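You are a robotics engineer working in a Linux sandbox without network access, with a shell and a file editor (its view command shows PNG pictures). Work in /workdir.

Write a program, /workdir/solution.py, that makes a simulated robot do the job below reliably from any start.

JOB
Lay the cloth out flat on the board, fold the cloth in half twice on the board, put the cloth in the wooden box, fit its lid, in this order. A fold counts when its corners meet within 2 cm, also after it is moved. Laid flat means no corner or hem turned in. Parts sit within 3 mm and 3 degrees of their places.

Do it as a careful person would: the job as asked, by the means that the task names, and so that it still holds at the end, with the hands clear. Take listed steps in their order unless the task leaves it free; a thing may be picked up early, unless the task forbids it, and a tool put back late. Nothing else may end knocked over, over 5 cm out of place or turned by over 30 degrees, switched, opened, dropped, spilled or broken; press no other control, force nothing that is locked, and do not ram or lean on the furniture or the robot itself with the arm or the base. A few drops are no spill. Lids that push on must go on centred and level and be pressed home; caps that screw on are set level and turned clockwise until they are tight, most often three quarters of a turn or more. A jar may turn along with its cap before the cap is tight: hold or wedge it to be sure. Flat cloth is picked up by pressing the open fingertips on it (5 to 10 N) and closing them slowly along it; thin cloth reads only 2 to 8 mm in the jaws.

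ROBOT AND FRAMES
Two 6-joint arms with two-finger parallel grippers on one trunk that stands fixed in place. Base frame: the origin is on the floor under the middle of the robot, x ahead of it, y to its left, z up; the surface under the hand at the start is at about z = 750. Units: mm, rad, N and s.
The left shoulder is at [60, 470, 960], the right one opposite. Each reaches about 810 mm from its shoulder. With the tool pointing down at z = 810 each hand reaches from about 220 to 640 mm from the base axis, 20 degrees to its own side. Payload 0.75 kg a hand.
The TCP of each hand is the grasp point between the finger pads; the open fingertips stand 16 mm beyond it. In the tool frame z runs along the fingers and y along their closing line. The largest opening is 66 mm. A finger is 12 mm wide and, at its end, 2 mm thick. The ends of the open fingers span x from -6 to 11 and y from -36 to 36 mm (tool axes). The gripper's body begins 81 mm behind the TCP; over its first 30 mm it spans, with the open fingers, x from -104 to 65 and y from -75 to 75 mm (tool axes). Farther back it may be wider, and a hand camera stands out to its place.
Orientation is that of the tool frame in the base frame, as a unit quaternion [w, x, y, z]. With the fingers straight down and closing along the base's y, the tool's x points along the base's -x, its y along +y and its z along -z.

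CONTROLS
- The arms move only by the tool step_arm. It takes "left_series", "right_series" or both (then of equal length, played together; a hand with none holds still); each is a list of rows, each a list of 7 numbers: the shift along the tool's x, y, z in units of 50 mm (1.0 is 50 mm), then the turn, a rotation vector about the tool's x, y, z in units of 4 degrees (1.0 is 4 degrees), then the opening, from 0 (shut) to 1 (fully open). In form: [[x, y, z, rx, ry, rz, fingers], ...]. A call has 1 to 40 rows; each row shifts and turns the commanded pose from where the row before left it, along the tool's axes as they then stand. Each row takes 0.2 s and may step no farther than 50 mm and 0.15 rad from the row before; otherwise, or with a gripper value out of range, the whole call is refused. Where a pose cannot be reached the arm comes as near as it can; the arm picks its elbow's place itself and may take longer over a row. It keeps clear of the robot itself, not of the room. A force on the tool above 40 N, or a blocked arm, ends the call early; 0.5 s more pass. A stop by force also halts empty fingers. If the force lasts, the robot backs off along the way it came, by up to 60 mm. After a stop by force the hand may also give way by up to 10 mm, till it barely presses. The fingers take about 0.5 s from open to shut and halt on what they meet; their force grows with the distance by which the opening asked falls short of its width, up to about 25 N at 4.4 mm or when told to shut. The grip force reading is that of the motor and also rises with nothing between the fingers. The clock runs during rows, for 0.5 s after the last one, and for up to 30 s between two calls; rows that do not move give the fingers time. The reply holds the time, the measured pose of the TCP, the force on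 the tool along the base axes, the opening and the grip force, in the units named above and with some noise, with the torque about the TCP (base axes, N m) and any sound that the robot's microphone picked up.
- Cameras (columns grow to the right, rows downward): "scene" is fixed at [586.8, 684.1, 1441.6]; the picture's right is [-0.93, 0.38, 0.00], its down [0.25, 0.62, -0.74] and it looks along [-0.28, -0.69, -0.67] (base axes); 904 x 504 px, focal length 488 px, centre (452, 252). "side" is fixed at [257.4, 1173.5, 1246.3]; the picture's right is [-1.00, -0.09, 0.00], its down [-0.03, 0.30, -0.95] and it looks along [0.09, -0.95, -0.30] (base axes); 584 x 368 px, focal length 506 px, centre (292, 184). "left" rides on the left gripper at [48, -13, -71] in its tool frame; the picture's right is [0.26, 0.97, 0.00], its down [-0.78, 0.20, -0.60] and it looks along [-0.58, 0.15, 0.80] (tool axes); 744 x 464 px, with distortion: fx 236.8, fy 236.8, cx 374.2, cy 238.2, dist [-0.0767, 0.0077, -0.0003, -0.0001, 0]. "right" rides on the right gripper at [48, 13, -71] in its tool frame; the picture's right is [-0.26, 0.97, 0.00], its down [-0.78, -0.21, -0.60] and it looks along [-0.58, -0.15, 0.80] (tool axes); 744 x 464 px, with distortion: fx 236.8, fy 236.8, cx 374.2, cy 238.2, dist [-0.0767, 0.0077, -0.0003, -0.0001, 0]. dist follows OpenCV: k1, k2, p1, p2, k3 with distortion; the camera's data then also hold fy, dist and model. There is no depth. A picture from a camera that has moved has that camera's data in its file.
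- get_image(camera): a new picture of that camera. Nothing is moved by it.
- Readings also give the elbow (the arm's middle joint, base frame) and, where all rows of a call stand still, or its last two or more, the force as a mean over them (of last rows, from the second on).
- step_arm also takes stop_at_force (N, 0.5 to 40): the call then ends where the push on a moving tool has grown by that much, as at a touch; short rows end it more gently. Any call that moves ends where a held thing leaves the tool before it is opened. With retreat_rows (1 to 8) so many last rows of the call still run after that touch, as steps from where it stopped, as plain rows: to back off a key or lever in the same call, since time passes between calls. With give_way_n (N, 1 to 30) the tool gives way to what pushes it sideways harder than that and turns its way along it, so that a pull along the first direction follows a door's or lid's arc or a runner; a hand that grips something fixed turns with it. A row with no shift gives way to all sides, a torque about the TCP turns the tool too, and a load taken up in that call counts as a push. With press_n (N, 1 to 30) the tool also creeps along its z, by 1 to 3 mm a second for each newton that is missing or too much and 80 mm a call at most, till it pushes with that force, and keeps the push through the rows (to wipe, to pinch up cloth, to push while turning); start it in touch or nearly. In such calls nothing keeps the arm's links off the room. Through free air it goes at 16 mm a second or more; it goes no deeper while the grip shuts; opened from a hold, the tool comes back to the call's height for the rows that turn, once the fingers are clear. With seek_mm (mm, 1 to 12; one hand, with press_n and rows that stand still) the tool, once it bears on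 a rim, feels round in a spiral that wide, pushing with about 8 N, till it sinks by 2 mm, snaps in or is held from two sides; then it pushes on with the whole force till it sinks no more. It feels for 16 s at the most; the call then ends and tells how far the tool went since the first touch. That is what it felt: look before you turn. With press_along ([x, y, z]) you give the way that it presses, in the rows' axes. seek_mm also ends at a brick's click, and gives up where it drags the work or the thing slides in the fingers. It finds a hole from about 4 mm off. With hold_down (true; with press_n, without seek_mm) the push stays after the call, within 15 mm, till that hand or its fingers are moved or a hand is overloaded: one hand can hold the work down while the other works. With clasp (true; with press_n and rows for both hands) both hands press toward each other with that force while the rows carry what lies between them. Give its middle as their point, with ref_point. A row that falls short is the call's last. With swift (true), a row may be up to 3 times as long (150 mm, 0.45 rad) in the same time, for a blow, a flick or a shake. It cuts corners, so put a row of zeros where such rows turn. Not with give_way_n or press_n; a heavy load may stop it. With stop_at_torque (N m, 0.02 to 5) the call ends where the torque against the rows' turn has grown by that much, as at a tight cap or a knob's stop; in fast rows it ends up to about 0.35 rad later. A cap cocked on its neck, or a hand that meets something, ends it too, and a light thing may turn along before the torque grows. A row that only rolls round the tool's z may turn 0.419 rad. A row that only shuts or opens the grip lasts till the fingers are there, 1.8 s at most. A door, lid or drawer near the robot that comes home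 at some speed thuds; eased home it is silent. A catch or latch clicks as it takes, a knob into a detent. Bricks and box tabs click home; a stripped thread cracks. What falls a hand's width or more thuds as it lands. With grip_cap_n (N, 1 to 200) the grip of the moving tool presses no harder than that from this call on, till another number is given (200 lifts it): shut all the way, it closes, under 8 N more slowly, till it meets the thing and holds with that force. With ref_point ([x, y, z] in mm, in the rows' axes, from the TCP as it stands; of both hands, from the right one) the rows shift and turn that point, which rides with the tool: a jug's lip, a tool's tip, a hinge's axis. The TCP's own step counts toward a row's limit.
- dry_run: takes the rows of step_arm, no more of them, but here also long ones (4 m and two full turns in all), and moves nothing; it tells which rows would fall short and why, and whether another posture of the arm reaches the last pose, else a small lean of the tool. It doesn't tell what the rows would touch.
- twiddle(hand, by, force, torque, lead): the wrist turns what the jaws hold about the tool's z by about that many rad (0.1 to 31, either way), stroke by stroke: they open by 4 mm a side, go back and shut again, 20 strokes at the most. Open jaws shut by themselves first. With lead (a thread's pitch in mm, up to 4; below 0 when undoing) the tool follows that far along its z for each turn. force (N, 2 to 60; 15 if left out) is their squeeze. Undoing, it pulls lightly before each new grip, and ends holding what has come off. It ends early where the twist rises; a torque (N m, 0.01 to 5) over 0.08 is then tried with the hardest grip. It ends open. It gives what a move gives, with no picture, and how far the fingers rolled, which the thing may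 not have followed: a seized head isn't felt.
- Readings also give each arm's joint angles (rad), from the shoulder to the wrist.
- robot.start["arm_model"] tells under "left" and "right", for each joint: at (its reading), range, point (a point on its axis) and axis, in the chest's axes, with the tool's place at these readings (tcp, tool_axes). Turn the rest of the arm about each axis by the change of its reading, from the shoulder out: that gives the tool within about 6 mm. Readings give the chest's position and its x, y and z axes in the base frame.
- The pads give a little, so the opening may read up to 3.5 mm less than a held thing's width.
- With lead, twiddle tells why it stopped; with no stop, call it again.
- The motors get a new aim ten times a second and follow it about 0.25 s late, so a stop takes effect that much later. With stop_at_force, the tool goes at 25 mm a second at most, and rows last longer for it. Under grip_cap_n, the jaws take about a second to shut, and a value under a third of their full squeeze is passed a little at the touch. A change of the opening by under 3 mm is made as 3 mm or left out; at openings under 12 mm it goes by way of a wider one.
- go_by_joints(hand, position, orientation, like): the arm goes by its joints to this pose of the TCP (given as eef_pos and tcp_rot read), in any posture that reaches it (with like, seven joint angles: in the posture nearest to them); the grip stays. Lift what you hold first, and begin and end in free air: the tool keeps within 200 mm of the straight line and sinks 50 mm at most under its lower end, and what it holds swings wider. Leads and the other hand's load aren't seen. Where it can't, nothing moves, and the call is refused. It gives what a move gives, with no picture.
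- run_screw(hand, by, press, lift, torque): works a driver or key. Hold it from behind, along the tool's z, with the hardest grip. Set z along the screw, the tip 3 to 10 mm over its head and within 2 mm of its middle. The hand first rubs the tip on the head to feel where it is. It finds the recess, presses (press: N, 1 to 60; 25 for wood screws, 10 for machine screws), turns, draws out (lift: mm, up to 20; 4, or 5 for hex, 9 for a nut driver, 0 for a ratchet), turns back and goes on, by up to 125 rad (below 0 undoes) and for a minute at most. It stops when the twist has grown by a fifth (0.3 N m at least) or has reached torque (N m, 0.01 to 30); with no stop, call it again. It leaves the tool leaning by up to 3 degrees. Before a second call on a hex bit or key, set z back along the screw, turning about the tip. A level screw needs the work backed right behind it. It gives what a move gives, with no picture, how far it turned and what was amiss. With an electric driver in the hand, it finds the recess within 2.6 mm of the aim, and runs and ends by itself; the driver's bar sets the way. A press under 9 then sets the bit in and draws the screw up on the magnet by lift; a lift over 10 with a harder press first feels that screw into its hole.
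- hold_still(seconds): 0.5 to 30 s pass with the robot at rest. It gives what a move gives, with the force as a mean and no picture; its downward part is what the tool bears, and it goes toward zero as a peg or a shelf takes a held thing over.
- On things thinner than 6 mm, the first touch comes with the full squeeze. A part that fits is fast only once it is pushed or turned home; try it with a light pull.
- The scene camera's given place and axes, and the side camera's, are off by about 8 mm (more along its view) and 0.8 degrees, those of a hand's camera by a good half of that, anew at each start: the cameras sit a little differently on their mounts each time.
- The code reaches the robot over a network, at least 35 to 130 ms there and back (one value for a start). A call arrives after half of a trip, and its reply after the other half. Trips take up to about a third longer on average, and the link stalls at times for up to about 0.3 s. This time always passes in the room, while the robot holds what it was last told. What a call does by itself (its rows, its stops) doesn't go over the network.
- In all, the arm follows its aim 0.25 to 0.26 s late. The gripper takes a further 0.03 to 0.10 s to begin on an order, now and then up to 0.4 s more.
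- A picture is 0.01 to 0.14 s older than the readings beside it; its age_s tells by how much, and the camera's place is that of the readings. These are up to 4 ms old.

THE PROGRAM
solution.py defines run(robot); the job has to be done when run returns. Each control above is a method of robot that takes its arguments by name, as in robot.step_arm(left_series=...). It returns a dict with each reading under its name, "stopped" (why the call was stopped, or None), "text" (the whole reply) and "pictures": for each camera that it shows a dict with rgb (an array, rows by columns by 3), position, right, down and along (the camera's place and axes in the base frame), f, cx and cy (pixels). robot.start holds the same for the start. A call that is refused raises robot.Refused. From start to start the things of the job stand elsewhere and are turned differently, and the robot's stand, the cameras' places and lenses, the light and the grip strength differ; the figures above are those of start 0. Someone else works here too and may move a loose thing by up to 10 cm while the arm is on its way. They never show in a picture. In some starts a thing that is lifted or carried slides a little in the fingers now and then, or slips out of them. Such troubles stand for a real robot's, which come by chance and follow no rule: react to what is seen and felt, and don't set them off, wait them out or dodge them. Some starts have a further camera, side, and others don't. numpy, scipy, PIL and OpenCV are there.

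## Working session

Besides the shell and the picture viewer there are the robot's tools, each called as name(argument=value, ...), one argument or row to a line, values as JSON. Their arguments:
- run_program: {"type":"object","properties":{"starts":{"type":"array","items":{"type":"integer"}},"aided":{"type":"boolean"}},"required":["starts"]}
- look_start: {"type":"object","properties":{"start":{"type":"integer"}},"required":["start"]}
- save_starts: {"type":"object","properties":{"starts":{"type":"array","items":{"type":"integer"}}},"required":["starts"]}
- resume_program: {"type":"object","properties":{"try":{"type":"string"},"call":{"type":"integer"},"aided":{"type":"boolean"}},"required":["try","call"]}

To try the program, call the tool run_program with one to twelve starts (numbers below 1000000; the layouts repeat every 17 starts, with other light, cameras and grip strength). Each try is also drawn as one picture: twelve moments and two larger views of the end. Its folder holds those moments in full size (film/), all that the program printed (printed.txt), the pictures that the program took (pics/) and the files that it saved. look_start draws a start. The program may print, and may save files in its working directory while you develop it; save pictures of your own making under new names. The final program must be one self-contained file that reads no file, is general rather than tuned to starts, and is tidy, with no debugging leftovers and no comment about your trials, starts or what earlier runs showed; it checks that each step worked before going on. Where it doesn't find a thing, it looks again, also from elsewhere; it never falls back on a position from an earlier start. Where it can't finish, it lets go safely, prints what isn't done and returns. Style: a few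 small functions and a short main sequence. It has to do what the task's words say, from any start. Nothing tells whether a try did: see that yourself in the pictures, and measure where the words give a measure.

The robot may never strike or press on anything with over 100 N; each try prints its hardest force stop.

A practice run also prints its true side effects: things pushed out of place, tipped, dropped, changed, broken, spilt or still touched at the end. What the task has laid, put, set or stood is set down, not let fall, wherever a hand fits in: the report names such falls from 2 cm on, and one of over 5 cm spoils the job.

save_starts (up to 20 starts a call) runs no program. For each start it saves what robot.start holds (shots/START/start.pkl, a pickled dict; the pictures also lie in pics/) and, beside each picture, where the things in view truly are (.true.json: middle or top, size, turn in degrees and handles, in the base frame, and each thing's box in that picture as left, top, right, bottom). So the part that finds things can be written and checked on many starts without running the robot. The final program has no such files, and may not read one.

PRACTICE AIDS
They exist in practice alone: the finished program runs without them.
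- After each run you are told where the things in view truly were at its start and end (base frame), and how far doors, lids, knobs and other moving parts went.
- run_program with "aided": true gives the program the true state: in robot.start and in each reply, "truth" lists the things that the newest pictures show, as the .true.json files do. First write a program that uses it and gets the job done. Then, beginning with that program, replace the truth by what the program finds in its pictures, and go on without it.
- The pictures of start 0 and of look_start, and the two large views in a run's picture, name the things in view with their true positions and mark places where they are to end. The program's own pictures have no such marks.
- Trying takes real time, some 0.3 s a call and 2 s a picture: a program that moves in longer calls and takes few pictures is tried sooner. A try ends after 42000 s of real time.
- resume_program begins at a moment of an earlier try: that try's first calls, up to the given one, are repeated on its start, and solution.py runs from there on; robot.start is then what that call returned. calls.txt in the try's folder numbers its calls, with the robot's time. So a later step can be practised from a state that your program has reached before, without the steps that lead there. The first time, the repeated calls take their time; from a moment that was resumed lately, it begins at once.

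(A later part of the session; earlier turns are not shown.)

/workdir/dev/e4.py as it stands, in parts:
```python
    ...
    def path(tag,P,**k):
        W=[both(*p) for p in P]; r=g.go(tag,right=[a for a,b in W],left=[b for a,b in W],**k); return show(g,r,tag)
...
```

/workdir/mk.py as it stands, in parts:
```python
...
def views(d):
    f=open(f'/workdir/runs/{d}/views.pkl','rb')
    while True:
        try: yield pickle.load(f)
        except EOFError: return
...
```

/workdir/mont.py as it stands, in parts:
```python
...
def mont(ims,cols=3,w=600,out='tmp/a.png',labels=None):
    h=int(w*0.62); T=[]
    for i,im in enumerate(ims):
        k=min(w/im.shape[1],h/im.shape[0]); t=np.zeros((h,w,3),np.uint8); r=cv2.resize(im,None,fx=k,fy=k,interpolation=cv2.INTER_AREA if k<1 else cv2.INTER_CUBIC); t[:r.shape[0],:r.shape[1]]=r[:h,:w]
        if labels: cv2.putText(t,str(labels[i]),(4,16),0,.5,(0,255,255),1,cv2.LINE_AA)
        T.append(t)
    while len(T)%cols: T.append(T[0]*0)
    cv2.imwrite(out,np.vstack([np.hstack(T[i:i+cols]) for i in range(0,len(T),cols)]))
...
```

```bash
cd /workdir && ls && cat mk.py mont.py && for f in src/*.py; do echo "#### $f"; cat $f; done
```

```text
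__pycache__
dev
geo.py
mk.py
mk.sh
mont.py
pics
runs
shots
solution.py
src
start0
tmp
#!/usr/bin/env python3
"""mk.py exp.py [try call]: src/*.py + spy + exp -> solution.py (state of the calibration taken from that try)"""
import sys,glob,pickle,py_compile,os
os.chdir('/workdir')
def views(d):
    f=open(f'/workdir/runs/{d}/views.pkl','rb')
    while True:
        try: yield pickle.load(f)
        except EOFError: return
if __name__=='__main__':
    st=next(views(sys.argv[2]))['state'] if len(sys.argv)>2 else None
    open('solution.py','w').write(''.join(open(f).read() for f in sorted(glob.glob('src/*.py')))+f'\nSTATE={st!r}\nCALL0={sys.argv[3] if st else 0}\n'+open('dev/spy.py').read()+''.join(open(f).read() for f in sys.argv[1].split('+')))
    py_compile.compile('solution.py',doraise=True); os.system('date')
import sys, cv2, numpy as np, glob, os
def mont(ims,cols=3,w=600,out='tmp/a.png',labels=None):
    h=int(w*0.62); T=[]
    for i,im in enumerate(ims):
        k=min(w/im.shape[1],h/im.shape[0]); t=np.zeros((h,w,3),np.uint8); r=cv2.resize(im,None,fx=k,fy=k,interpolation=cv2.INTER_AREA if k<1 else cv2.INTER_CUBIC); t[:r.shape[0],:r.shape[1]]=r[:h,:w]
        if labels: cv2.putText(t,str(labels[i]),(4,16),0,.5,(0,255,255),1,cv2.LINE_AA)
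        T.append(t)
    while len(T)%cols: T.append(T[0]*0)
    cv2.imwrite(out,np.vstack([np.hstack(T[i:i+cols]) for i in range(0,len(T),cols)]))
if __name__=='__main__':
    fs=sys.argv[3:]
    mont([cv2.imread(f) for f in fs],int(sys.argv[1]),int(sys.argv[2]),labels=[f.split('/')[1]+' '+os.path.basename(f)[:-4] for f in fs])
#### src/a_head.py
"""Spread a cloth on the board, fold it twice, put it in the wooden box and fit the lid.

Lengths are in mm and angles in rad, in the base frame. A hand's pose is the point between
its fingertips and the tool's rotation matrix.
"""
from collections import namedtuple
from itertools import permutations, product, zip_longest

import cv2
import numpy as np
from scipy import ndimage
from scipy.optimize import least_squares
from scipy.spatial.transform import Rotation

BOARD, BOARD_HEIGHT = 420.0, 6.0
CLOTH = 300.0
BOX, BOX_HEIGHT, BOX_FLOOR = 216.0, 45.0, 6.0
LID_HEIGHT, KNOB_HEIGHT = 14.0, 44.0
UPPER_ARM, FOREARM, HAND, FINGER = np.array([59.55, 0.0, 300.0]), 300.0, 215.7, 16.0
X, Y, UP = np.eye(3)
DEG, QUARTER = np.pi / 180, np.pi / 2

Square = namedtuple("Square", "centre yaw")
Step = namedtuple("Step", "tip rot opening", defaults=(None, None, None))


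class Trouble(Exception):
    """A step could not be done as planned."""


# ---------------------------------------------------------------- geometry

def turn(vector):
    return cv2.Rodrigues(np.asarray(vector, float))[0]


def turn_between(first, second):
    return Rotation.from_matrix(first.T @ second).as_rotvec()


def length(vectors):
    return np.linalg.norm(vectors, axis=-1)


def heading(angle):
    return np.array([np.cos(angle), np.sin(angle), 0.0])


def bearing(vector):
    return np.arctan2(vector[1], vector[0])


def wrap(angle, period=2 * np.pi):
    return (angle + period / 2) % period - period / 2


def pointing(yaw, lean=0.0, toward=None):
    """Fingers down with the camera facing yaw; the fingertips lean toward a bearing."""
    axis = heading((yaw if toward is None else toward) - QUARTER)
    return turn(axis * lean) @ turn(UP * yaw) @ np.diag([-1.0, 1.0, -1.0])


#### src/b_arm.py
# ---------------------------------------------------------------- arms

class Arm:
    """Kinematics of one arm, with the errors of its joints, its foot and its camera."""

    SPREAD = np.r_[np.array([1, .5, .5, 3, 3, 4]) * DEG, 6, 4, 3, 6, 6, 6, [.5 * DEG] * 3, .01, 2, 2]

    def __init__(self, name, reading):
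        self.name, self.side = name, 1 if name == "left" else -1
        self.shoulder = np.array([60.0, 470.0 * self.side, 960.0])
        self.error = np.zeros(len(self.SPREAD))
        self.read(reading)
        self.aim, self.lead, self.opening = None, np.zeros(6), 1.0
        self.goal = Step(*self.pose())
        picture = reading["pictures"][name]
        self.mount = (self.goal.rot.T @ (picture["position"] - self.goal.tip),
                      self.goal.rot.T @ camera_axes(picture))

    def read(self, reading):
        self.joints = np.delete(reading[self.name + "_joint angles"], 2)
        self.joints[[0, 3, 5]] *= -self.side
        self.width = reading[self.name + "_width"]
        self.squeeze = reading[self.name + "_grasp_force"]

    def forward(self, q):
        upper = turn(UP * q[0]) @ turn(Y * q[1])
        fore = upper @ turn(Y * (q[2] - QUARTER))
        rot = fore @ turn(X * q[3]) @ turn(Y * q[4]) @ turn(X * q[5]) @ turn(Y * QUARTER)
        return self.shoulder + upper @ UPPER_ARM + fore[:, 0] * FOREARM + rot[:, 2] * HAND, rot

    def pose(self, joints=None):
        """The true pose at these joint readings."""
        tip, rot = self.forward((self.joints if joints is None else joints) + self.error[:6])
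        return tip + self.error[6:9], rot

    def solve(self, tip, rot):
        """The joint readings at a true pose; NaN where it is too far."""
        wrist = tip - self.error[6:9] - rot[:, 2] * HAND - self.shoulder
        out, far, upper = length(wrist[:2]), length(wrist), length(UPPER_ARM)
        if far > upper + FOREARM:
            return np.full(6, np.nan)
        lean = np.arctan2(out, wrist[2])
        lean -= np.arccos((upper ** 2 + far ** 2 - FOREARM ** 2) / (2 * upper * far))
        dip = np.arctan2(upper * np.cos(lean) - wrist[2], out - upper * np.sin(lean))
        lean -= np.arctan2(UPPER_ARM[0], UPPER_ARM[2])
        m = (turn(UP * bearing(wrist)) @ turn(Y * dip)).T @ rot @ turn(-Y * QUARTER)
        return np.array([bearing(wrist), lean, dip - lean + QUARTER, np.arctan2(m[1, 0], -m[2, 0]),
                         np.arccos(m[0, 0]), np.arctan2(m[0, 1], m[0, 2])]) - self.error[:6]

    def reaches(self, tip, rot):
        """Whether the joints allow a pose and the hand keeps off the robot's base plate."""
        q = self.solve(tip, rot)
        body = tip + np.array([(x, y * side, z) for side in (1, -1) for x, y, z in (
            (0, 40, 0), (0, 68, -80), (-30, 76, -97), (30, 76, -97), (-104, 25, -100), (68, 25, -90))]) @ rot.T
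        over_plate = (body[:, 0] < 178) & (abs(body[:, 1]) < 660) & (body[:, 2] < 842)
        return bool(q[1] < 1.17 and .2 < q[2] < 2.9 and abs(q[3]) < 1.9 and .25 < q[4] < 2.12
                    and abs(q[5]) < 2.85 and not over_plate.any())

    def step_to(self, tip, yaw, opening=None, lean=0.0):
        """A step to tip with the fingers as upright as the arm's reach allows."""
        for angle in np.arange(lean, 86 * DEG, 3 * DEG):
            rot = pointing(yaw, angle, bearing(tip - self.shoulder))
            if self.reaches(tip, rot):
                return Step(tip, rot, opening)
        raise Trouble(f"the {self.name} hand does not reach {np.round(tip)}")

    def head_for(self, step):
        """Make a step the new goal; gives the joint angles to command for it."""
        self.goal = Step(*(old if new is None else new for old, new in zip(self.goal[:2], step)))
        self.opening = self.opening if step.opening is None else step.opening
        joints = self.solve(self.goal.tip, self.goal.rot)
        if np.isnan(joints).any():
            raise Trouble(f"the {self.name} hand does not reach {np.round(self.goal.tip)}")
        self.aim = joints + self.lead
        return self.aim

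    def rows(self, start, end, count):
        """The rows of step_arm that take the joints evenly from start to end."""
        poses = [self.forward(q) for q in np.linspace(start, end, count + 1)]
        return [[*(a_rot.T @ (b - a - (b_rot - a_rot)[:, 2] * FINGER) / 50).tolist(),
                 *(turn_between(a_rot, b_rot) / (4 * DEG)).tolist(), float(self.opening)]
                for (a, a_rot), (b, b_rot) in zip(poses, poses[1:])]

    def rows_needed(self, start, end, speed):
        rows = np.array(self.rows(start, end, 6))
        return int(6 * max(length(rows[:, :3]).max() * 250 / speed, length(rows[:, 3:6]).max() / 2)) + 1

    def view(self, picture, joints=None):
        """A picture of this hand's camera, placed where the camera truly is."""
        tip, rot = self.pose(joints)
        place, axes = self.mount
        return View(picture, tip + rot @ (place + self.error[9:12]),
                    rot @ turn(self.error[12:15]) @ axes, self.error[15:])


#### src/c_view.py
# ---------------------------------------------------------------- pictures

def camera_axes(picture):
    axes = np.column_stack([picture[key] for key in ("right", "down", "along")])
    return Rotation.from_matrix(axes).as_matrix()


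def developed(picture):
    return dict(picture, smooth=cv2.GaussianBlur(picture["rgb"].astype(np.float32), (0, 0), .7) + 4)


def warmth(colours):
    """Clearly positive on wood and on the board, clearly negative on the blue table."""
    return np.log(colours[..., 0] / colours[..., 2])


class View:
    """A picture with the place, axes and lens of its camera."""

    def __init__(self, picture, place, axes, lens_error=(0, 0, 0)):
        self.image, self.place, self.axes = picture["smooth"], place, axes
        self.focal = np.array([picture["f"], picture.get("fy", picture["f"])]) * (1 + lens_error[0])
        self.middle = np.array([picture["cx"], picture["cy"]]) - .5 + lens_error[1:]
        self.distortion = np.array(picture.get("dist", np.zeros(5)), float)

    def pixels(self, points):
        seen = (points - self.place) @ self.axes
        x, y = np.moveaxis(seen[..., :2] / np.maximum(seen[..., 2:], 1.0), -1, 0)
        k1, k2, p1, p2, k3 = self.distortion
        r2 = np.minimum(x * x + y * y, 9)
        scale = 1 + r2 * (k1 + r2 * (k2 + r2 * k3)) + 2 * (p1 * y + p2 * x) * (r2 < 9)
        return np.stack([x * scale + p2 * r2, y * scale + p1 * r2], -1) * self.focal + self.middle

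    def colours(self, pixels):
        """Colours at a 2-D array of pixels; black outside the picture."""
        pixels = np.clip(pixels, -9, 4000).astype(np.float32)
        return cv2.remap(self.image, pixels, None, cv2.INTER_LINEAR, borderValue=(4, 4, 4))


def slab_outline(square, size, height, eye):
    """Points on the outline of a square slab as seen from eye, and the outline's direction there."""
    points, ways = [], []
    for out in (heading(square.yaw + k * QUARTER) for k in range(4)):
        middle, way = square.centre + out * size / 2, np.cross(UP, out)
        middle = middle - UP * height * ((eye - middle) @ out > 0)
        points += [middle + way * size * share for share in np.linspace(-.46, .46, 24)]
        ways += [way] * 24
    return np.array(points), np.array(ways)


def find_edges(view, points, ways, reach):
    """Where brown first gives way to blue across an expected outline: found, pixels, normals."""
    pixels = view.pixels(points)
    along = view.pixels(points + ways) - pixels
    normals = along[:, ::-1] * [-1, 1] / (length(along)[:, None] + 1e-9)
    offsets = np.arange(-reach - 3, reach + 3.1, .5)
    colours = view.colours(pixels[:, None] + offsets[:, None] * normals[:, None])
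    warm, tint = warmth(colours), colours[..., 0] - colours[..., 2]
    crossing = (warm[:, :-12] > .3) & (warm[:, 12:] < -.17)
    crossing &= np.arange(crossing.shape[1]) < crossing.argmax(1)[:, None] + 12
    fall = (tint[:, 4:-8] - tint[:, 8:-4]) * crossing
    first = fall.argmax(1)
    profile = np.take_along_axis(tint, first[:, None] + np.arange(13), 1)
    brown = np.clip((profile - profile[:, -1:]) / (profile[:, :1] - profile[:, -1:] + 1e-6), 0, 1)
    shift = offsets[first] + (brown.sum(1) - .5) / 2
    return fall.max(1) > 3, pixels + shift[:, None] * normals, normals


def fit_outlines(model, size, reaches, extra=lambda: ()):
    """Fit the size unknowns of model, which gives (view, points, ways) for each picture.

    The unknowns are in units of their expected spread. Gives them and the edge points that agree.
    """
    def misses(x):
        return np.concatenate([((view.pixels(points) - pixels) * normals).sum(1)[found]
                               for (view, points, _), (found, pixels, normals) in zip(model(x), edges)])

    def cost(x):
        miss = misses(x) * 8 / reach
        return np.r_[np.sign(miss) * np.sqrt(np.log1p(miss ** 2)), extra(), x]

    x = np.zeros(size)
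    for reach in reaches:
        edges = [find_edges(*outline, reach) for outline in model(x)]
        x = least_squares(cost, x, max_nfev=12).x
    return x, int((abs(misses(x)) < 1.5).sum())


def ground(centre, yaw, half, pitch):
    """A level grid of points; its first index runs along yaw and its second to the left of that."""
    line = np.arange(-half, half + 1, pitch, dtype=float)
    return centre + line[:, None, None] * heading(yaw) + line[:, None] * heading(yaw + QUARTER)


def find_square(view, around, half, size, allowed=lambda points: True):
    """The square of this size that is most brown within and most blue around, and its score."""
    best, inner = (-np.inf, None), int(size / 5) | 1
    for yaw in np.arange(0, 90, 3) * DEG:
        points = ground(around, yaw, half, 5)
        colours = view.colours(view.pixels(points))
        brown = (warmth(colours) > .3) & (colours[..., 0] > 1.12 * colours[..., 1]) & allowed(points)
        blue = (warmth(colours) < -.17).astype(float)
        rim = [ndimage.uniform_filter(blue, n) * n * n for n in (inner + 6, inner)]
        score = ndimage.uniform_filter(brown - blue, inner) + .5 * (rim[0] - rim[1]) / (12 * inner + 36)
        if score.max() > best[0]:
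            best = score.max(), Square(points.reshape(-1, 3)[score.argmax()], yaw)
    return best


def fingertip_pixels(views, expected):
    """The inner end of each open finger: the peak of what stays colourless in all these pictures."""
    colour = np.mean([np.ptp(view.image, axis=2) for view in views], 0)
    parts = ndimage.label(colour < .45 * np.median(colour[:150]))[0]
    across = (expected[1] - expected[0]) / length(expected[1] - expected[0])
    found = []
    for (column, row), inward in zip(expected.astype(int) - 45, (across, -across)):
        window = parts[row:row + 90, column:column + 90]
        finger = np.argwhere(window == np.bincount(window.ravel(), minlength=2)[1:].argmax() + 1)[:, ::-1]
        if not len(finger):
            return None
        found.append(finger[(finger @ (across[::-1] * [1, -1] + .7 * inward)).argmax()] + (column, row))
    return np.array(found)


#### src/d_rig.py
# ---------------------------------------------------------------- moving

class Rig:
    """The robot: moves both arms together and takes pictures."""

    STICTION = np.array([.15, .6, .6, .3, .3, .3]) * DEG

    def __init__(self, robot):
        self.robot = robot
        self.arms = self.left, self.right = [Arm(name, robot.start) for name in ("left", "right")]
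        self.scene_error, self.board = np.zeros(6), None

    def picture(self, camera):
        return developed(self.robot.get_image(camera=camera)["pictures"][camera])

    def scene(self, picture=None):
        picture = picture or self.picture("scene")
        return View(picture, picture["position"] + self.scene_error[:3],
                    turn(self.scene_error[3:]) @ camera_axes(picture))

    def look(self, arm):
        return arm.view(self.picture(arm.name))

    def read(self, reading):
        for arm in (self.left, self.right):
            arm.read(reading)
        return reading["stopped"]

    def anchor(self, arm):
        """Rows count from the commanded pose: make that the pose at which the hand stands."""
        arm.aim, arm.lead = arm.joints, np.zeros(6)
        tip, rot = arm.forward(arm.aim)
        like = np.insert(arm.aim * np.where([1, 0, 0, 1, 0, 1], -arm.side, 1), 2, 0)
        try:
            self.read(self.robot.go_by_joints(
                hand=arm.name, position=(tip - rot[:, 2] * FINGER).tolist(), like=like.tolist(),
                orientation=np.roll(Rotation.from_matrix(rot).as_quat(), 1).tolist()))
        except self.robot.Refused as refusal:
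            print("going on from the pose as read:", refusal)

    def move(self, paths, speed=220.0, **options):
        """Take each hand along its steps, all in time with each other. Gives why it stopped early."""
        for arm in paths:
            if arm.aim is None:
                self.anchor(arm)
        rows = {arm: [] for arm in paths}
        for steps in zip_longest(*paths.values(), fillvalue=Step()):
            legs = [(arm.aim, arm.head_for(step)) for arm, step in zip(paths, steps)]
            count = max(arm.rows_needed(*leg, speed) for arm, leg in zip(paths, legs))
            for arm, leg in zip(paths, legs):
                rows[arm] += arm.rows(*leg, count)
        for first in range(0, len(rows[arm]), 40):
            series = {arm.name + "_series": rows[arm][first:first + 40] for arm in paths}
            if stopped := self.read(self.robot.step_arm(**series, **options)):
                for arm in paths:
                    arm.aim, arm.goal = None, Step(*arm.pose())
                return stopped
        return None

    def settle(self, arms, within=1.5, tries=3):
        """Lead the joints on against their friction till the hands are at their goals."""
        for _ in range(tries):
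            late = [arm for arm in arms if length(arm.goal.tip - arm.pose()[0]) > within]
            if not late:
                return
            for arm in late:
                miss = arm.solve(*arm.goal[:2]) - arm.joints
                ahead = np.sign(miss) * np.maximum((arm.lead + miss) * np.sign(miss), self.STICTION)
                arm.lead = np.clip(np.where(abs(miss) > .08 * DEG, ahead, arm.lead), -3 * DEG, 3 * DEG)
            self.move({arm: [Step()] for arm in late})

    def grip(self, arms, opening):
        self.move({arm: [Step(opening=opening)] for arm in arms})


def on_board(board, ahead, left, up=0.0):
    """A point given from the middle of the board, along its sides."""
    return board.centre + turn(UP * board.yaw) @ np.array([ahead, left, up], float)


def calibrate(rig):
    """Find the board, and fit the errors of the arms and cameras to its edges seen from many sides."""
    scene = rig.picture("scene")
    score, rough = find_square(rig.scene(scene), np.array([400.0, -150.0, 746.0]), 850, BOARD)
    if score < .7:
        raise Trouble("the board is not in view")
    rough = Square(rough.centre, wrap(rough.yaw + 20 * DEG, QUARTER) - 20 * DEG)
    rig.arms = [arm for arm in rig.arms if length(rough.centre - arm.shoulder) < 900]
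    shots = []
    for ahead, out, up, yaw, lean in ((-60, 230, 260, 30, -10), (-90, 190, 150, -10, -5), (0, 330, 230, 85, 5),
                                      (90, 270, 190, 130, 5), (40, 200, 290, 80, -5)):
        rig.move({arm: [arm.step_to(on_board(rough, ahead, out * arm.side, up),
                                    rough.yaw - yaw * DEG * arm.side, 1.0, lean * DEG), Step(), Step()]
                  for arm in rig.arms})
        shots += [(arm, rig.picture(arm.name), arm.joints) for arm in rig.arms]

    def finger_ends(arm):
        picture, joints = next(shot[1:] for shot in shots if shot[0] is arm)
        tip, rot = arm.pose(joints)
        return arm.view(picture, joints).pixels(tip + np.array([[8, -33.4, 0], [8, 33.4, 0]]) @ rot.T)

    def finger_misses():
        return 2 * np.ravel([finger_ends(arm) - seen for arm, seen in ends.items() if seen is not None])

    def model(x):
        rig.board = Square(rough.centre + x[:3] * 25, rough.yaw + x[3] * 3 * DEG)
        rig.scene_error = x[4:10] * np.repeat([10, .8 * DEG], 3)
        for arm, error in zip(rig.arms, x[10:].reshape(len(rig.arms), -1)):
            arm.error = error * Arm.SPREAD
        views = [rig.scene(scene)] + [arm.view(picture, joints) for arm, picture, joints in shots]
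        return [(view, *slab_outline(rig.board, BOARD, BOARD_HEIGHT, view.place)) for view in views]

    ends = {arm: fingertip_pixels([arm.view(*shot[1:]) for shot in shots if shot[0] is arm], finger_ends(arm))
            for arm in rig.arms}
    x, agreeing = fit_outlines(model, 10 + len(Arm.SPREAD) * len(rig.arms), (45, 25, 10, 4), finger_misses)
    model(x)
    print("calibrated", agreeing, finger_misses())
    if agreeing < 25 * len(shots):
        raise Trouble("the cameras do not agree on the board")
```

```bash
cd /workdir && cat dev/spy.py dev/prim.py dev/e6.py; ls runs | tail -20; ls runs/008_start0 runs/008_start0/pics
```

```text
import pickle, time, sys
np.set_printoptions(precision=1, suppress=True, linewidth=220)
class Spy:
    """dev wrapper: logs each call"""
    def __init__(s,robot):
        s.r=robot; s.Refused=robot.Refused; s.start=dict(robot.start); s.T={}; s.n=CALL0; s.t0=time.time(); s.rig=None; s.log=open('log.txt','w'); s.pk=open('views.pkl','wb'); s.t=0; s.marks={}
        s.start['pictures']=dict(s.start.get('pictures',{})); s.note(s.start)
        for h in ('left','right'):
            if h not in s.start['pictures']: s.start['pictures'][h]=s.get_image(camera=h)['pictures'][h]
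    def note(s,r):
        for t in r.get('truth',[]): s.T[t['name']]=t
    def where(s):
        f=sys._getframe(2); o=[]
        while f and f.f_code.co_name!='run':
            if f.f_code.co_name not in('move','picture','<listcomp>','<dictcomp>','call','main'): o.append(f.f_code.co_name)
            f=f.f_back
        return '/'.join(o[::-1])
    def cloth(s):
        t=s.T.get('cloth'); return f"{np.array(t['own_corners']).astype(int).tolist()} open={t['lies_open']} top={t['top_z']}" if t else ''
    def corners(s): return np.array(s.T['cloth']['own_corners'])
    def state(s):
        g=s.rig; return dict(err={a.name:a.error.tolist() for a in (g.left,g.right)},mount={a.name:[m.tolist() for m in a.mount] for a in (g.left,g.right)},scene=g.scene_error.tolist(),board=g.board and [g.board.centre.tolist(),float(g.board.yaw)],arms=[a.name for a in g.arms])
    def get_image(s,camera):
        r=s.r.get_image(camera=camera); s.n+=1; s.note(r); w=s.where(); print(s.n,'pic',camera,w,file=s.log,flush=True)
        if s.rig and s.rig.board:
            p=dict(r['pictures'][camera]); p['rgb']=cv2.imencode('.jpg',p['rgb'],[1,97,cv2.IMWRITE_JPEG_SAMPLING_FACTOR,cv2.IMWRITE_JPEG_SAMPLING_FACTOR_444])[1]
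            pickle.dump(dict(n=s.n,cam=camera,where=w,pic=p,q={a.name:a.joints for a in (s.rig.left,s.rig.right)},w={a.name:a.width for a in (s.rig.left,s.rig.right)},T=dict(s.T),state=s.state()),s.pk); s.pk.flush()
        return r
    def __getattr__(s,name):
        def call(**k):
            r=getattr(s.r,name)(**k); s.n+=1; s.note(r); s.t=r.get('time_s',s.t); o=f"{s.n} {name if name!='step_arm' else ''} {s.where()} t={s.t} {r.get('stopped') or ''}"
            for a in (s.rig.left,s.rig.right):
                if (a.name+'_series' in k or k.get('hand')==a.name) and name!='dry_run':
                    a.read(r); o+=f"\n     {a.name[0]} {a.pose()[0]} e={a.pose()[0]-a.goal.tip} lag={np.degrees(a.aim-a.joints)} F={r[a.name+'_force']} w={a.width} g={a.squeeze}"
            c=s.cloth()
            if c!=s.marks.get('c'): o+='\n     cloth '+c; s.marks['c']=c
            for x in r:
                if 'sound' in x or 'heard' in x: o+=f'\n     {x} {r[x]}'
            print(o,file=s.log,flush=True); return r
        return call
    def say(s,*a):
        print(f'#{s.n} t={s.t} real={time.time()-s.t0:.0f}',*a,s.cloth(),flush=True); print('##',*a,file=s.log,flush=True)
def attach(spy,rig):
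    spy.rig=rig
    if STATE and spy.start['time_s']>0:
        for a in (rig.left,rig.right):
            a.error=np.array(STATE['err'][a.name]); a.mount=tuple(np.array(m) for m in STATE['mount'][a.name]); a.goal=Step(*a.pose()); a.opening=0.0 if a.squeeze>2 else a.width/66
        rig.scene_error=np.array(STATE['scene']); rig.board=Square(np.array(STATE['board'][0]),STATE['board'][1]); rig.arms=[a for a in rig.arms if a.name in STATE['arms']]
    return rig
def pinch_pose(arm,tip,close,slack=20):
    """closing along the bearing close; least lean"""
    for lean in np.arange(0,46,3)*DEG:
        C=[]
        for off in np.arange(-slack,slack+1,10)*DEG:
            for yaw in (close+off+QUARTER,close+off-QUARTER):
                for s in (1,-1):
                    R=pointing(yaw,lean*s)
                    if all(arm.reaches(tip+UP*z,R) for z in(-10,70)): C.append((abs(off)*4+abs(wrap(yaw-bearing(tip-arm.shoulder))),R))
        if C: return min(C,key=lambda c:c[0])[1]
    raise Trouble(f'no pinch {arm.name} {tip}')
def yaw_of(R): return bearing(R[:,1])-QUARTER
def xpinch(rig,T,op=.55,depth=10,mode=0):
    for a in T: a.lead=np.zeros(6)
    rig.move({a:[Step(p+UP*70,R,op)] for a,(p,R) in T.items()})
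    rig.move({a:[Step(p+UP*22)] for a,(p,R) in T.items()},90); rig.settle(T,2.5,2)
    rig.move({a:[Step(p-UP*depth)] for a,(p,R) in T.items()},60)
    if mode==0: rig.grip(T,0.)
    if mode==1: rig.move({a:[Step(opening=o) for o in (op*.75,op*.5,0)] for a in T})
    rig.robot.say('pinched',[(a.width,a.squeeze) for a in T])
    for a in T: a.lead=np.zeros(6)
def overlook(rig):
    B=rig.board
    rig.move({a:[Step(a.goal.tip+UP*max(0,B.centre[2]+70-a.goal.tip[2])),a.step_to(on_board(B,-40,a.side*260,300),B.yaw-a.side*70*DEG,1.,-10*DEG)] for a in rig.arms})
    return [rig.look(a) for a in rig.arms]+[rig.scene()]
def run(robot):
    spy=Spy(robot); rig=attach(spy,Rig(spy)); calibrate(rig); B=rig.board; L,R=rig.left,rig.right
    spy.say(B,spy.T['board']['top'],spy.T['board']['yaw'],np.degrees(B.yaw))
    cen=np.array(spy.T['cloth']['centre']); cen[2]=B.centre[2]-6
    rig.move({L:[L.step_to(cen+[-30,0,190],0,1.,-25*DEG)],R:[R.step_to(on_board(B,-40,-260,300),B.yaw+70*DEG,1.,-10*DEG)]}); rig.look(L); rig.scene()
    rig.move({L:[Step(cen+[0,60,170],pointing(-QUARTER,-15*DEG))]}); rig.look(L)
    c=spy.corners(); u=cen-c[3]; u[2]=0; u/=length(u); p=c[3]+turn(UP*25*DEG)@u*20; p[2]=cen[2]
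    xpinch(rig,{L:(p,pinch_pose(L,p,bearing(u)+25*DEG))},mode=int(B.centre[2])%2)
    for k,yaw in enumerate((-10,-55,-100)):
        yaw=B.yaw+yaw*DEG; d=heading(B.yaw+100*DEG); end=on_board(B,-50,330); 
        P=lambda s,z: L.step_to(end-d*s+UP*z,yaw)
        rig.move({L:[Step(L.goal.tip+UP*70),P(150,330),P(300,430),P(430,420)]}); spy.say('hang',L.width,L.squeeze); rig.look(R); rig.scene()
        rig.move({L:[P(430,390),P(330,350),P(230,290),P(140,210),P(70,125),P(25,60),P(0,15)]},150); spy.say('laid'); rig.look(R); rig.scene()
002_start0
003_start0
005_start0
006_start0
007_start0
007_start10
007_start14
007_start5
008_start0
008_start1
008_start11
008_start13
008_start16
008_start2
008_start3
008_start5
008_start6
008_start7
008_start8
008_start9
runs/008_start0:
calls.txt
film
film.png
log.txt
pics
printed.txt
solution.py
views.pkl

runs/008_start0/pics:
000_left.json
000_left.png
000_right.json
000_right.png
000_scene.json
000_scene.png
000_side.json
000_side.png
001_scene.json
001_scene.png
005_left.json
005_left.png
006_right.json
006_right.png
009_left.json
009_left.png
010_right.json
010_right.png
012_left.json
012_left.png
013_right.json
013_right.png
016_left.json
016_left.png
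017_right.json
017_right.png
019_left.json
019_left.png
020_right.json
020_right.png
023_left.json
023_left.png
024_scene.json
024_scene.png
026_left.json
026_left.png
034_right.json
034_right.png
035_scene.json
035_scene.png
038_right.json
038_right.png
039_scene.json
039_scene.png
041_right.json
041_right.png
042_scene.json
042_scene.png
045_right.json
045_right.png
046_scene.json
046_scene.png
048_right.json
048_right.png
049_scene.json
049_scene.png
052_right.json
052_right.png
053_scene.json
053_scene.png
```

```bash
cd /workdir && ls runs/008_start2/pics/*right.png runs/008_start5/pics/*right.png | tr '\n' ' '; cat > tmp/v1.py <<'E'
import sys; sys.path.insert(0,'/workdir')
import mk,cv2,numpy as np
from mont import mont
ims=[];L=[]
for s in (0,2,5,7):
    V=[v for v in mk.views(f'008_start{s}') if v['cam']=='right']
    for v in V[1::2]:
        ims.append(cv2.imdecode(v['pic']['rgb'],1)[...,::-1]); L.append(f"{s} {v['n']}")
mont(ims,3,660,labels=L)
E
python3 tmp/v1.py; grep -A40 "xpinch" runs/008_start0/log.txt | head -80
```

```text
runs/008_start2/pics/000_right.png runs/008_start2/pics/006_right.png runs/008_start2/pics/010_right.png runs/008_start2/pics/013_right.png runs/008_start2/pics/017_right.png runs/008_start2/pics/020_right.png runs/008_start2/pics/034_right.png runs/008_start2/pics/038_right.png runs/008_start2/pics/041_right.png runs/008_start2/pics/045_right.png runs/008_start2/pics/048_right.png runs/008_start2/pics/052_right.png runs/008_start5/pics/000_right.png runs/008_start5/pics/006_right.png runs/008_start5/pics/010_right.png runs/008_start5/pics/013_right.png runs/008_start5/pics/017_right.png runs/008_start5/pics/020_right.png runs/008_start5/pics/034_right.png runs/008_start5/pics/038_right.png runs/008_start5/pics/042_right.png runs/008_start5/pics/046_right.png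 runs/008_start5/pics/050_right.png runs/008_start5/pics/054_right.png 24  xpinch t=33.7 
     l [469.9 329.4 812.3] e=[-0.5 -0.6 -0.9] lag=[ 0.2 -0.4  0.5 -0.2 -0.7 -0.4] F=[0.6, -0.1, 2.8] w=36.0 g=0.0
25  xpinch t=34.9 
     l [469.1 329.6 764.4] e=[-1.3 -0.4 -0.8] lag=[ 0.2 -0.3  0.3 -0.2 -0.6 -0.1] F=[0.8, -0.5, 2.7] w=36.0 g=0.0
     cloth [[426, 346, 745], [372, 281, 751], [552, 269, 745], [464, 350, 746]] open=0.23 top=818.0
26  xpinch t=36.1 
     l [472.7 328.3 743.1] e=[ 2.3 -1.7  9.9] lag=[ 0.2  1.2  0.2 -0.2 -1.  -0.2] F=[-8.5, 2.7, 24.6] w=35.4 g=0.1
     cloth [[425, 346, 745], [371, 281, 751], [552, 269, 745], [467, 349, 745]] open=0.23 top=814.0
27  xpinch t=42.3 
     l [475.5 320.8 743.6] e=[ 5.1 -9.3 10.4] lag=[0.8 1.2 0.3 0.3 0.2 0. ] F=[-3.5, -1.7, 21.4] w=3.3 g=7.6
     cloth [[424, 346, 745], [371, 281, 750], [552, 269, 745], [473, 327, 746]] open=0.23 top=815.0
## pinched [(3.3, 7.6)]
28   t=47.0 
     l [ 424.6 -168.4 1157.2] e=[  0.5   0.3 -12. ] lag=[-0.1 -0.1 -1.   0.1 -0.6 -0.1] F=[-0.1, 1.0, 1.5] w=2.7 g=6.6
     cloth [[361, -202, 879], [465, -246, 770], [447, -139, 916], [429, -161, 1163]] open=0.14 top=1182.0
## hang 2.7 6.6
29 pic right look
30 pic scene scene
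31   t=52.5 
     l [358.2 255.  762.7] e=[-0.7 -1.3 -1.5] lag=[ 0.3 -0.5  0.5 -0.3 -0.5  0.6] F=[1.8, -0.9, 2.0] w=2.4 g=5.7
     cloth [[388, 139, 751], [369, -127, 751], [450, 33, 752], [360, 257, 763]] open=0.47 top=779.0
## laid
32 pic right look
33 pic scene scene
34   t=57.2 
     l [ 424.9 -168.8 1156.1] e=[  0.8  -0.1 -13.1] lag=[-0.1 -0.5 -0.3  0.1 -1.1 -0.2] F=[-3.8, 6.2, -0.8] w=2.4 g=5.9
     cloth [[466, -147, 872], [432, -198, 751], [473, -217, 885], [438, -161, 1149]] open=0.13 top=1164.0
## hang 2.4 5.9
35 pic right look
36 pic scene scene
37   t=62.6 
     l [358.4 256.4 762.4] e=[-0.5  0.1 -1.8] lag=[ 0.1 -0.3  0.1 -0.1  0.   0.2] F=[1.1, -1.1, 2.8] w=2.4 g=5.5
     cloth [[402, 94, 751], [411, -105, 751], [443, 29, 751], [362, 269, 755]] open=0.46 top=785.0
## laid
38 pic right look
39 pic scene scene
40   t=67.4 
     l [ 426.8 -169.2 1154.4] e=[  2.7  -0.5 -14.8] lag=[-0.2 -0.9  0.1  0.1 -1.1 -0.1] F=[-2.7, 3.5, -1.0] w=2.4 g=5.9
     cloth [[499, -153, 880], [415, -216, 751], [505, -222, 879], [446, -163, 1153]] open=0.17 top=1160.0
## hang 2.4 5.9
41 pic right look
42 pic scene scene
43   t=72.8 
     l [358.4 255.3 764.7] e=[-0.5 -1.1  0.5] lag=[ 0.3 -0.1  0.3 -0.3 -0.5  0.7] F=[1.3, -1.7, 3.4] w=2.4 g=5.8
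     cloth [[430, 102, 752], [409, -108, 751], [441, 34, 751], [370, 261, 764]] open=0.42 top=787.0
## laid
44 pic right look
45 pic scene scene
```

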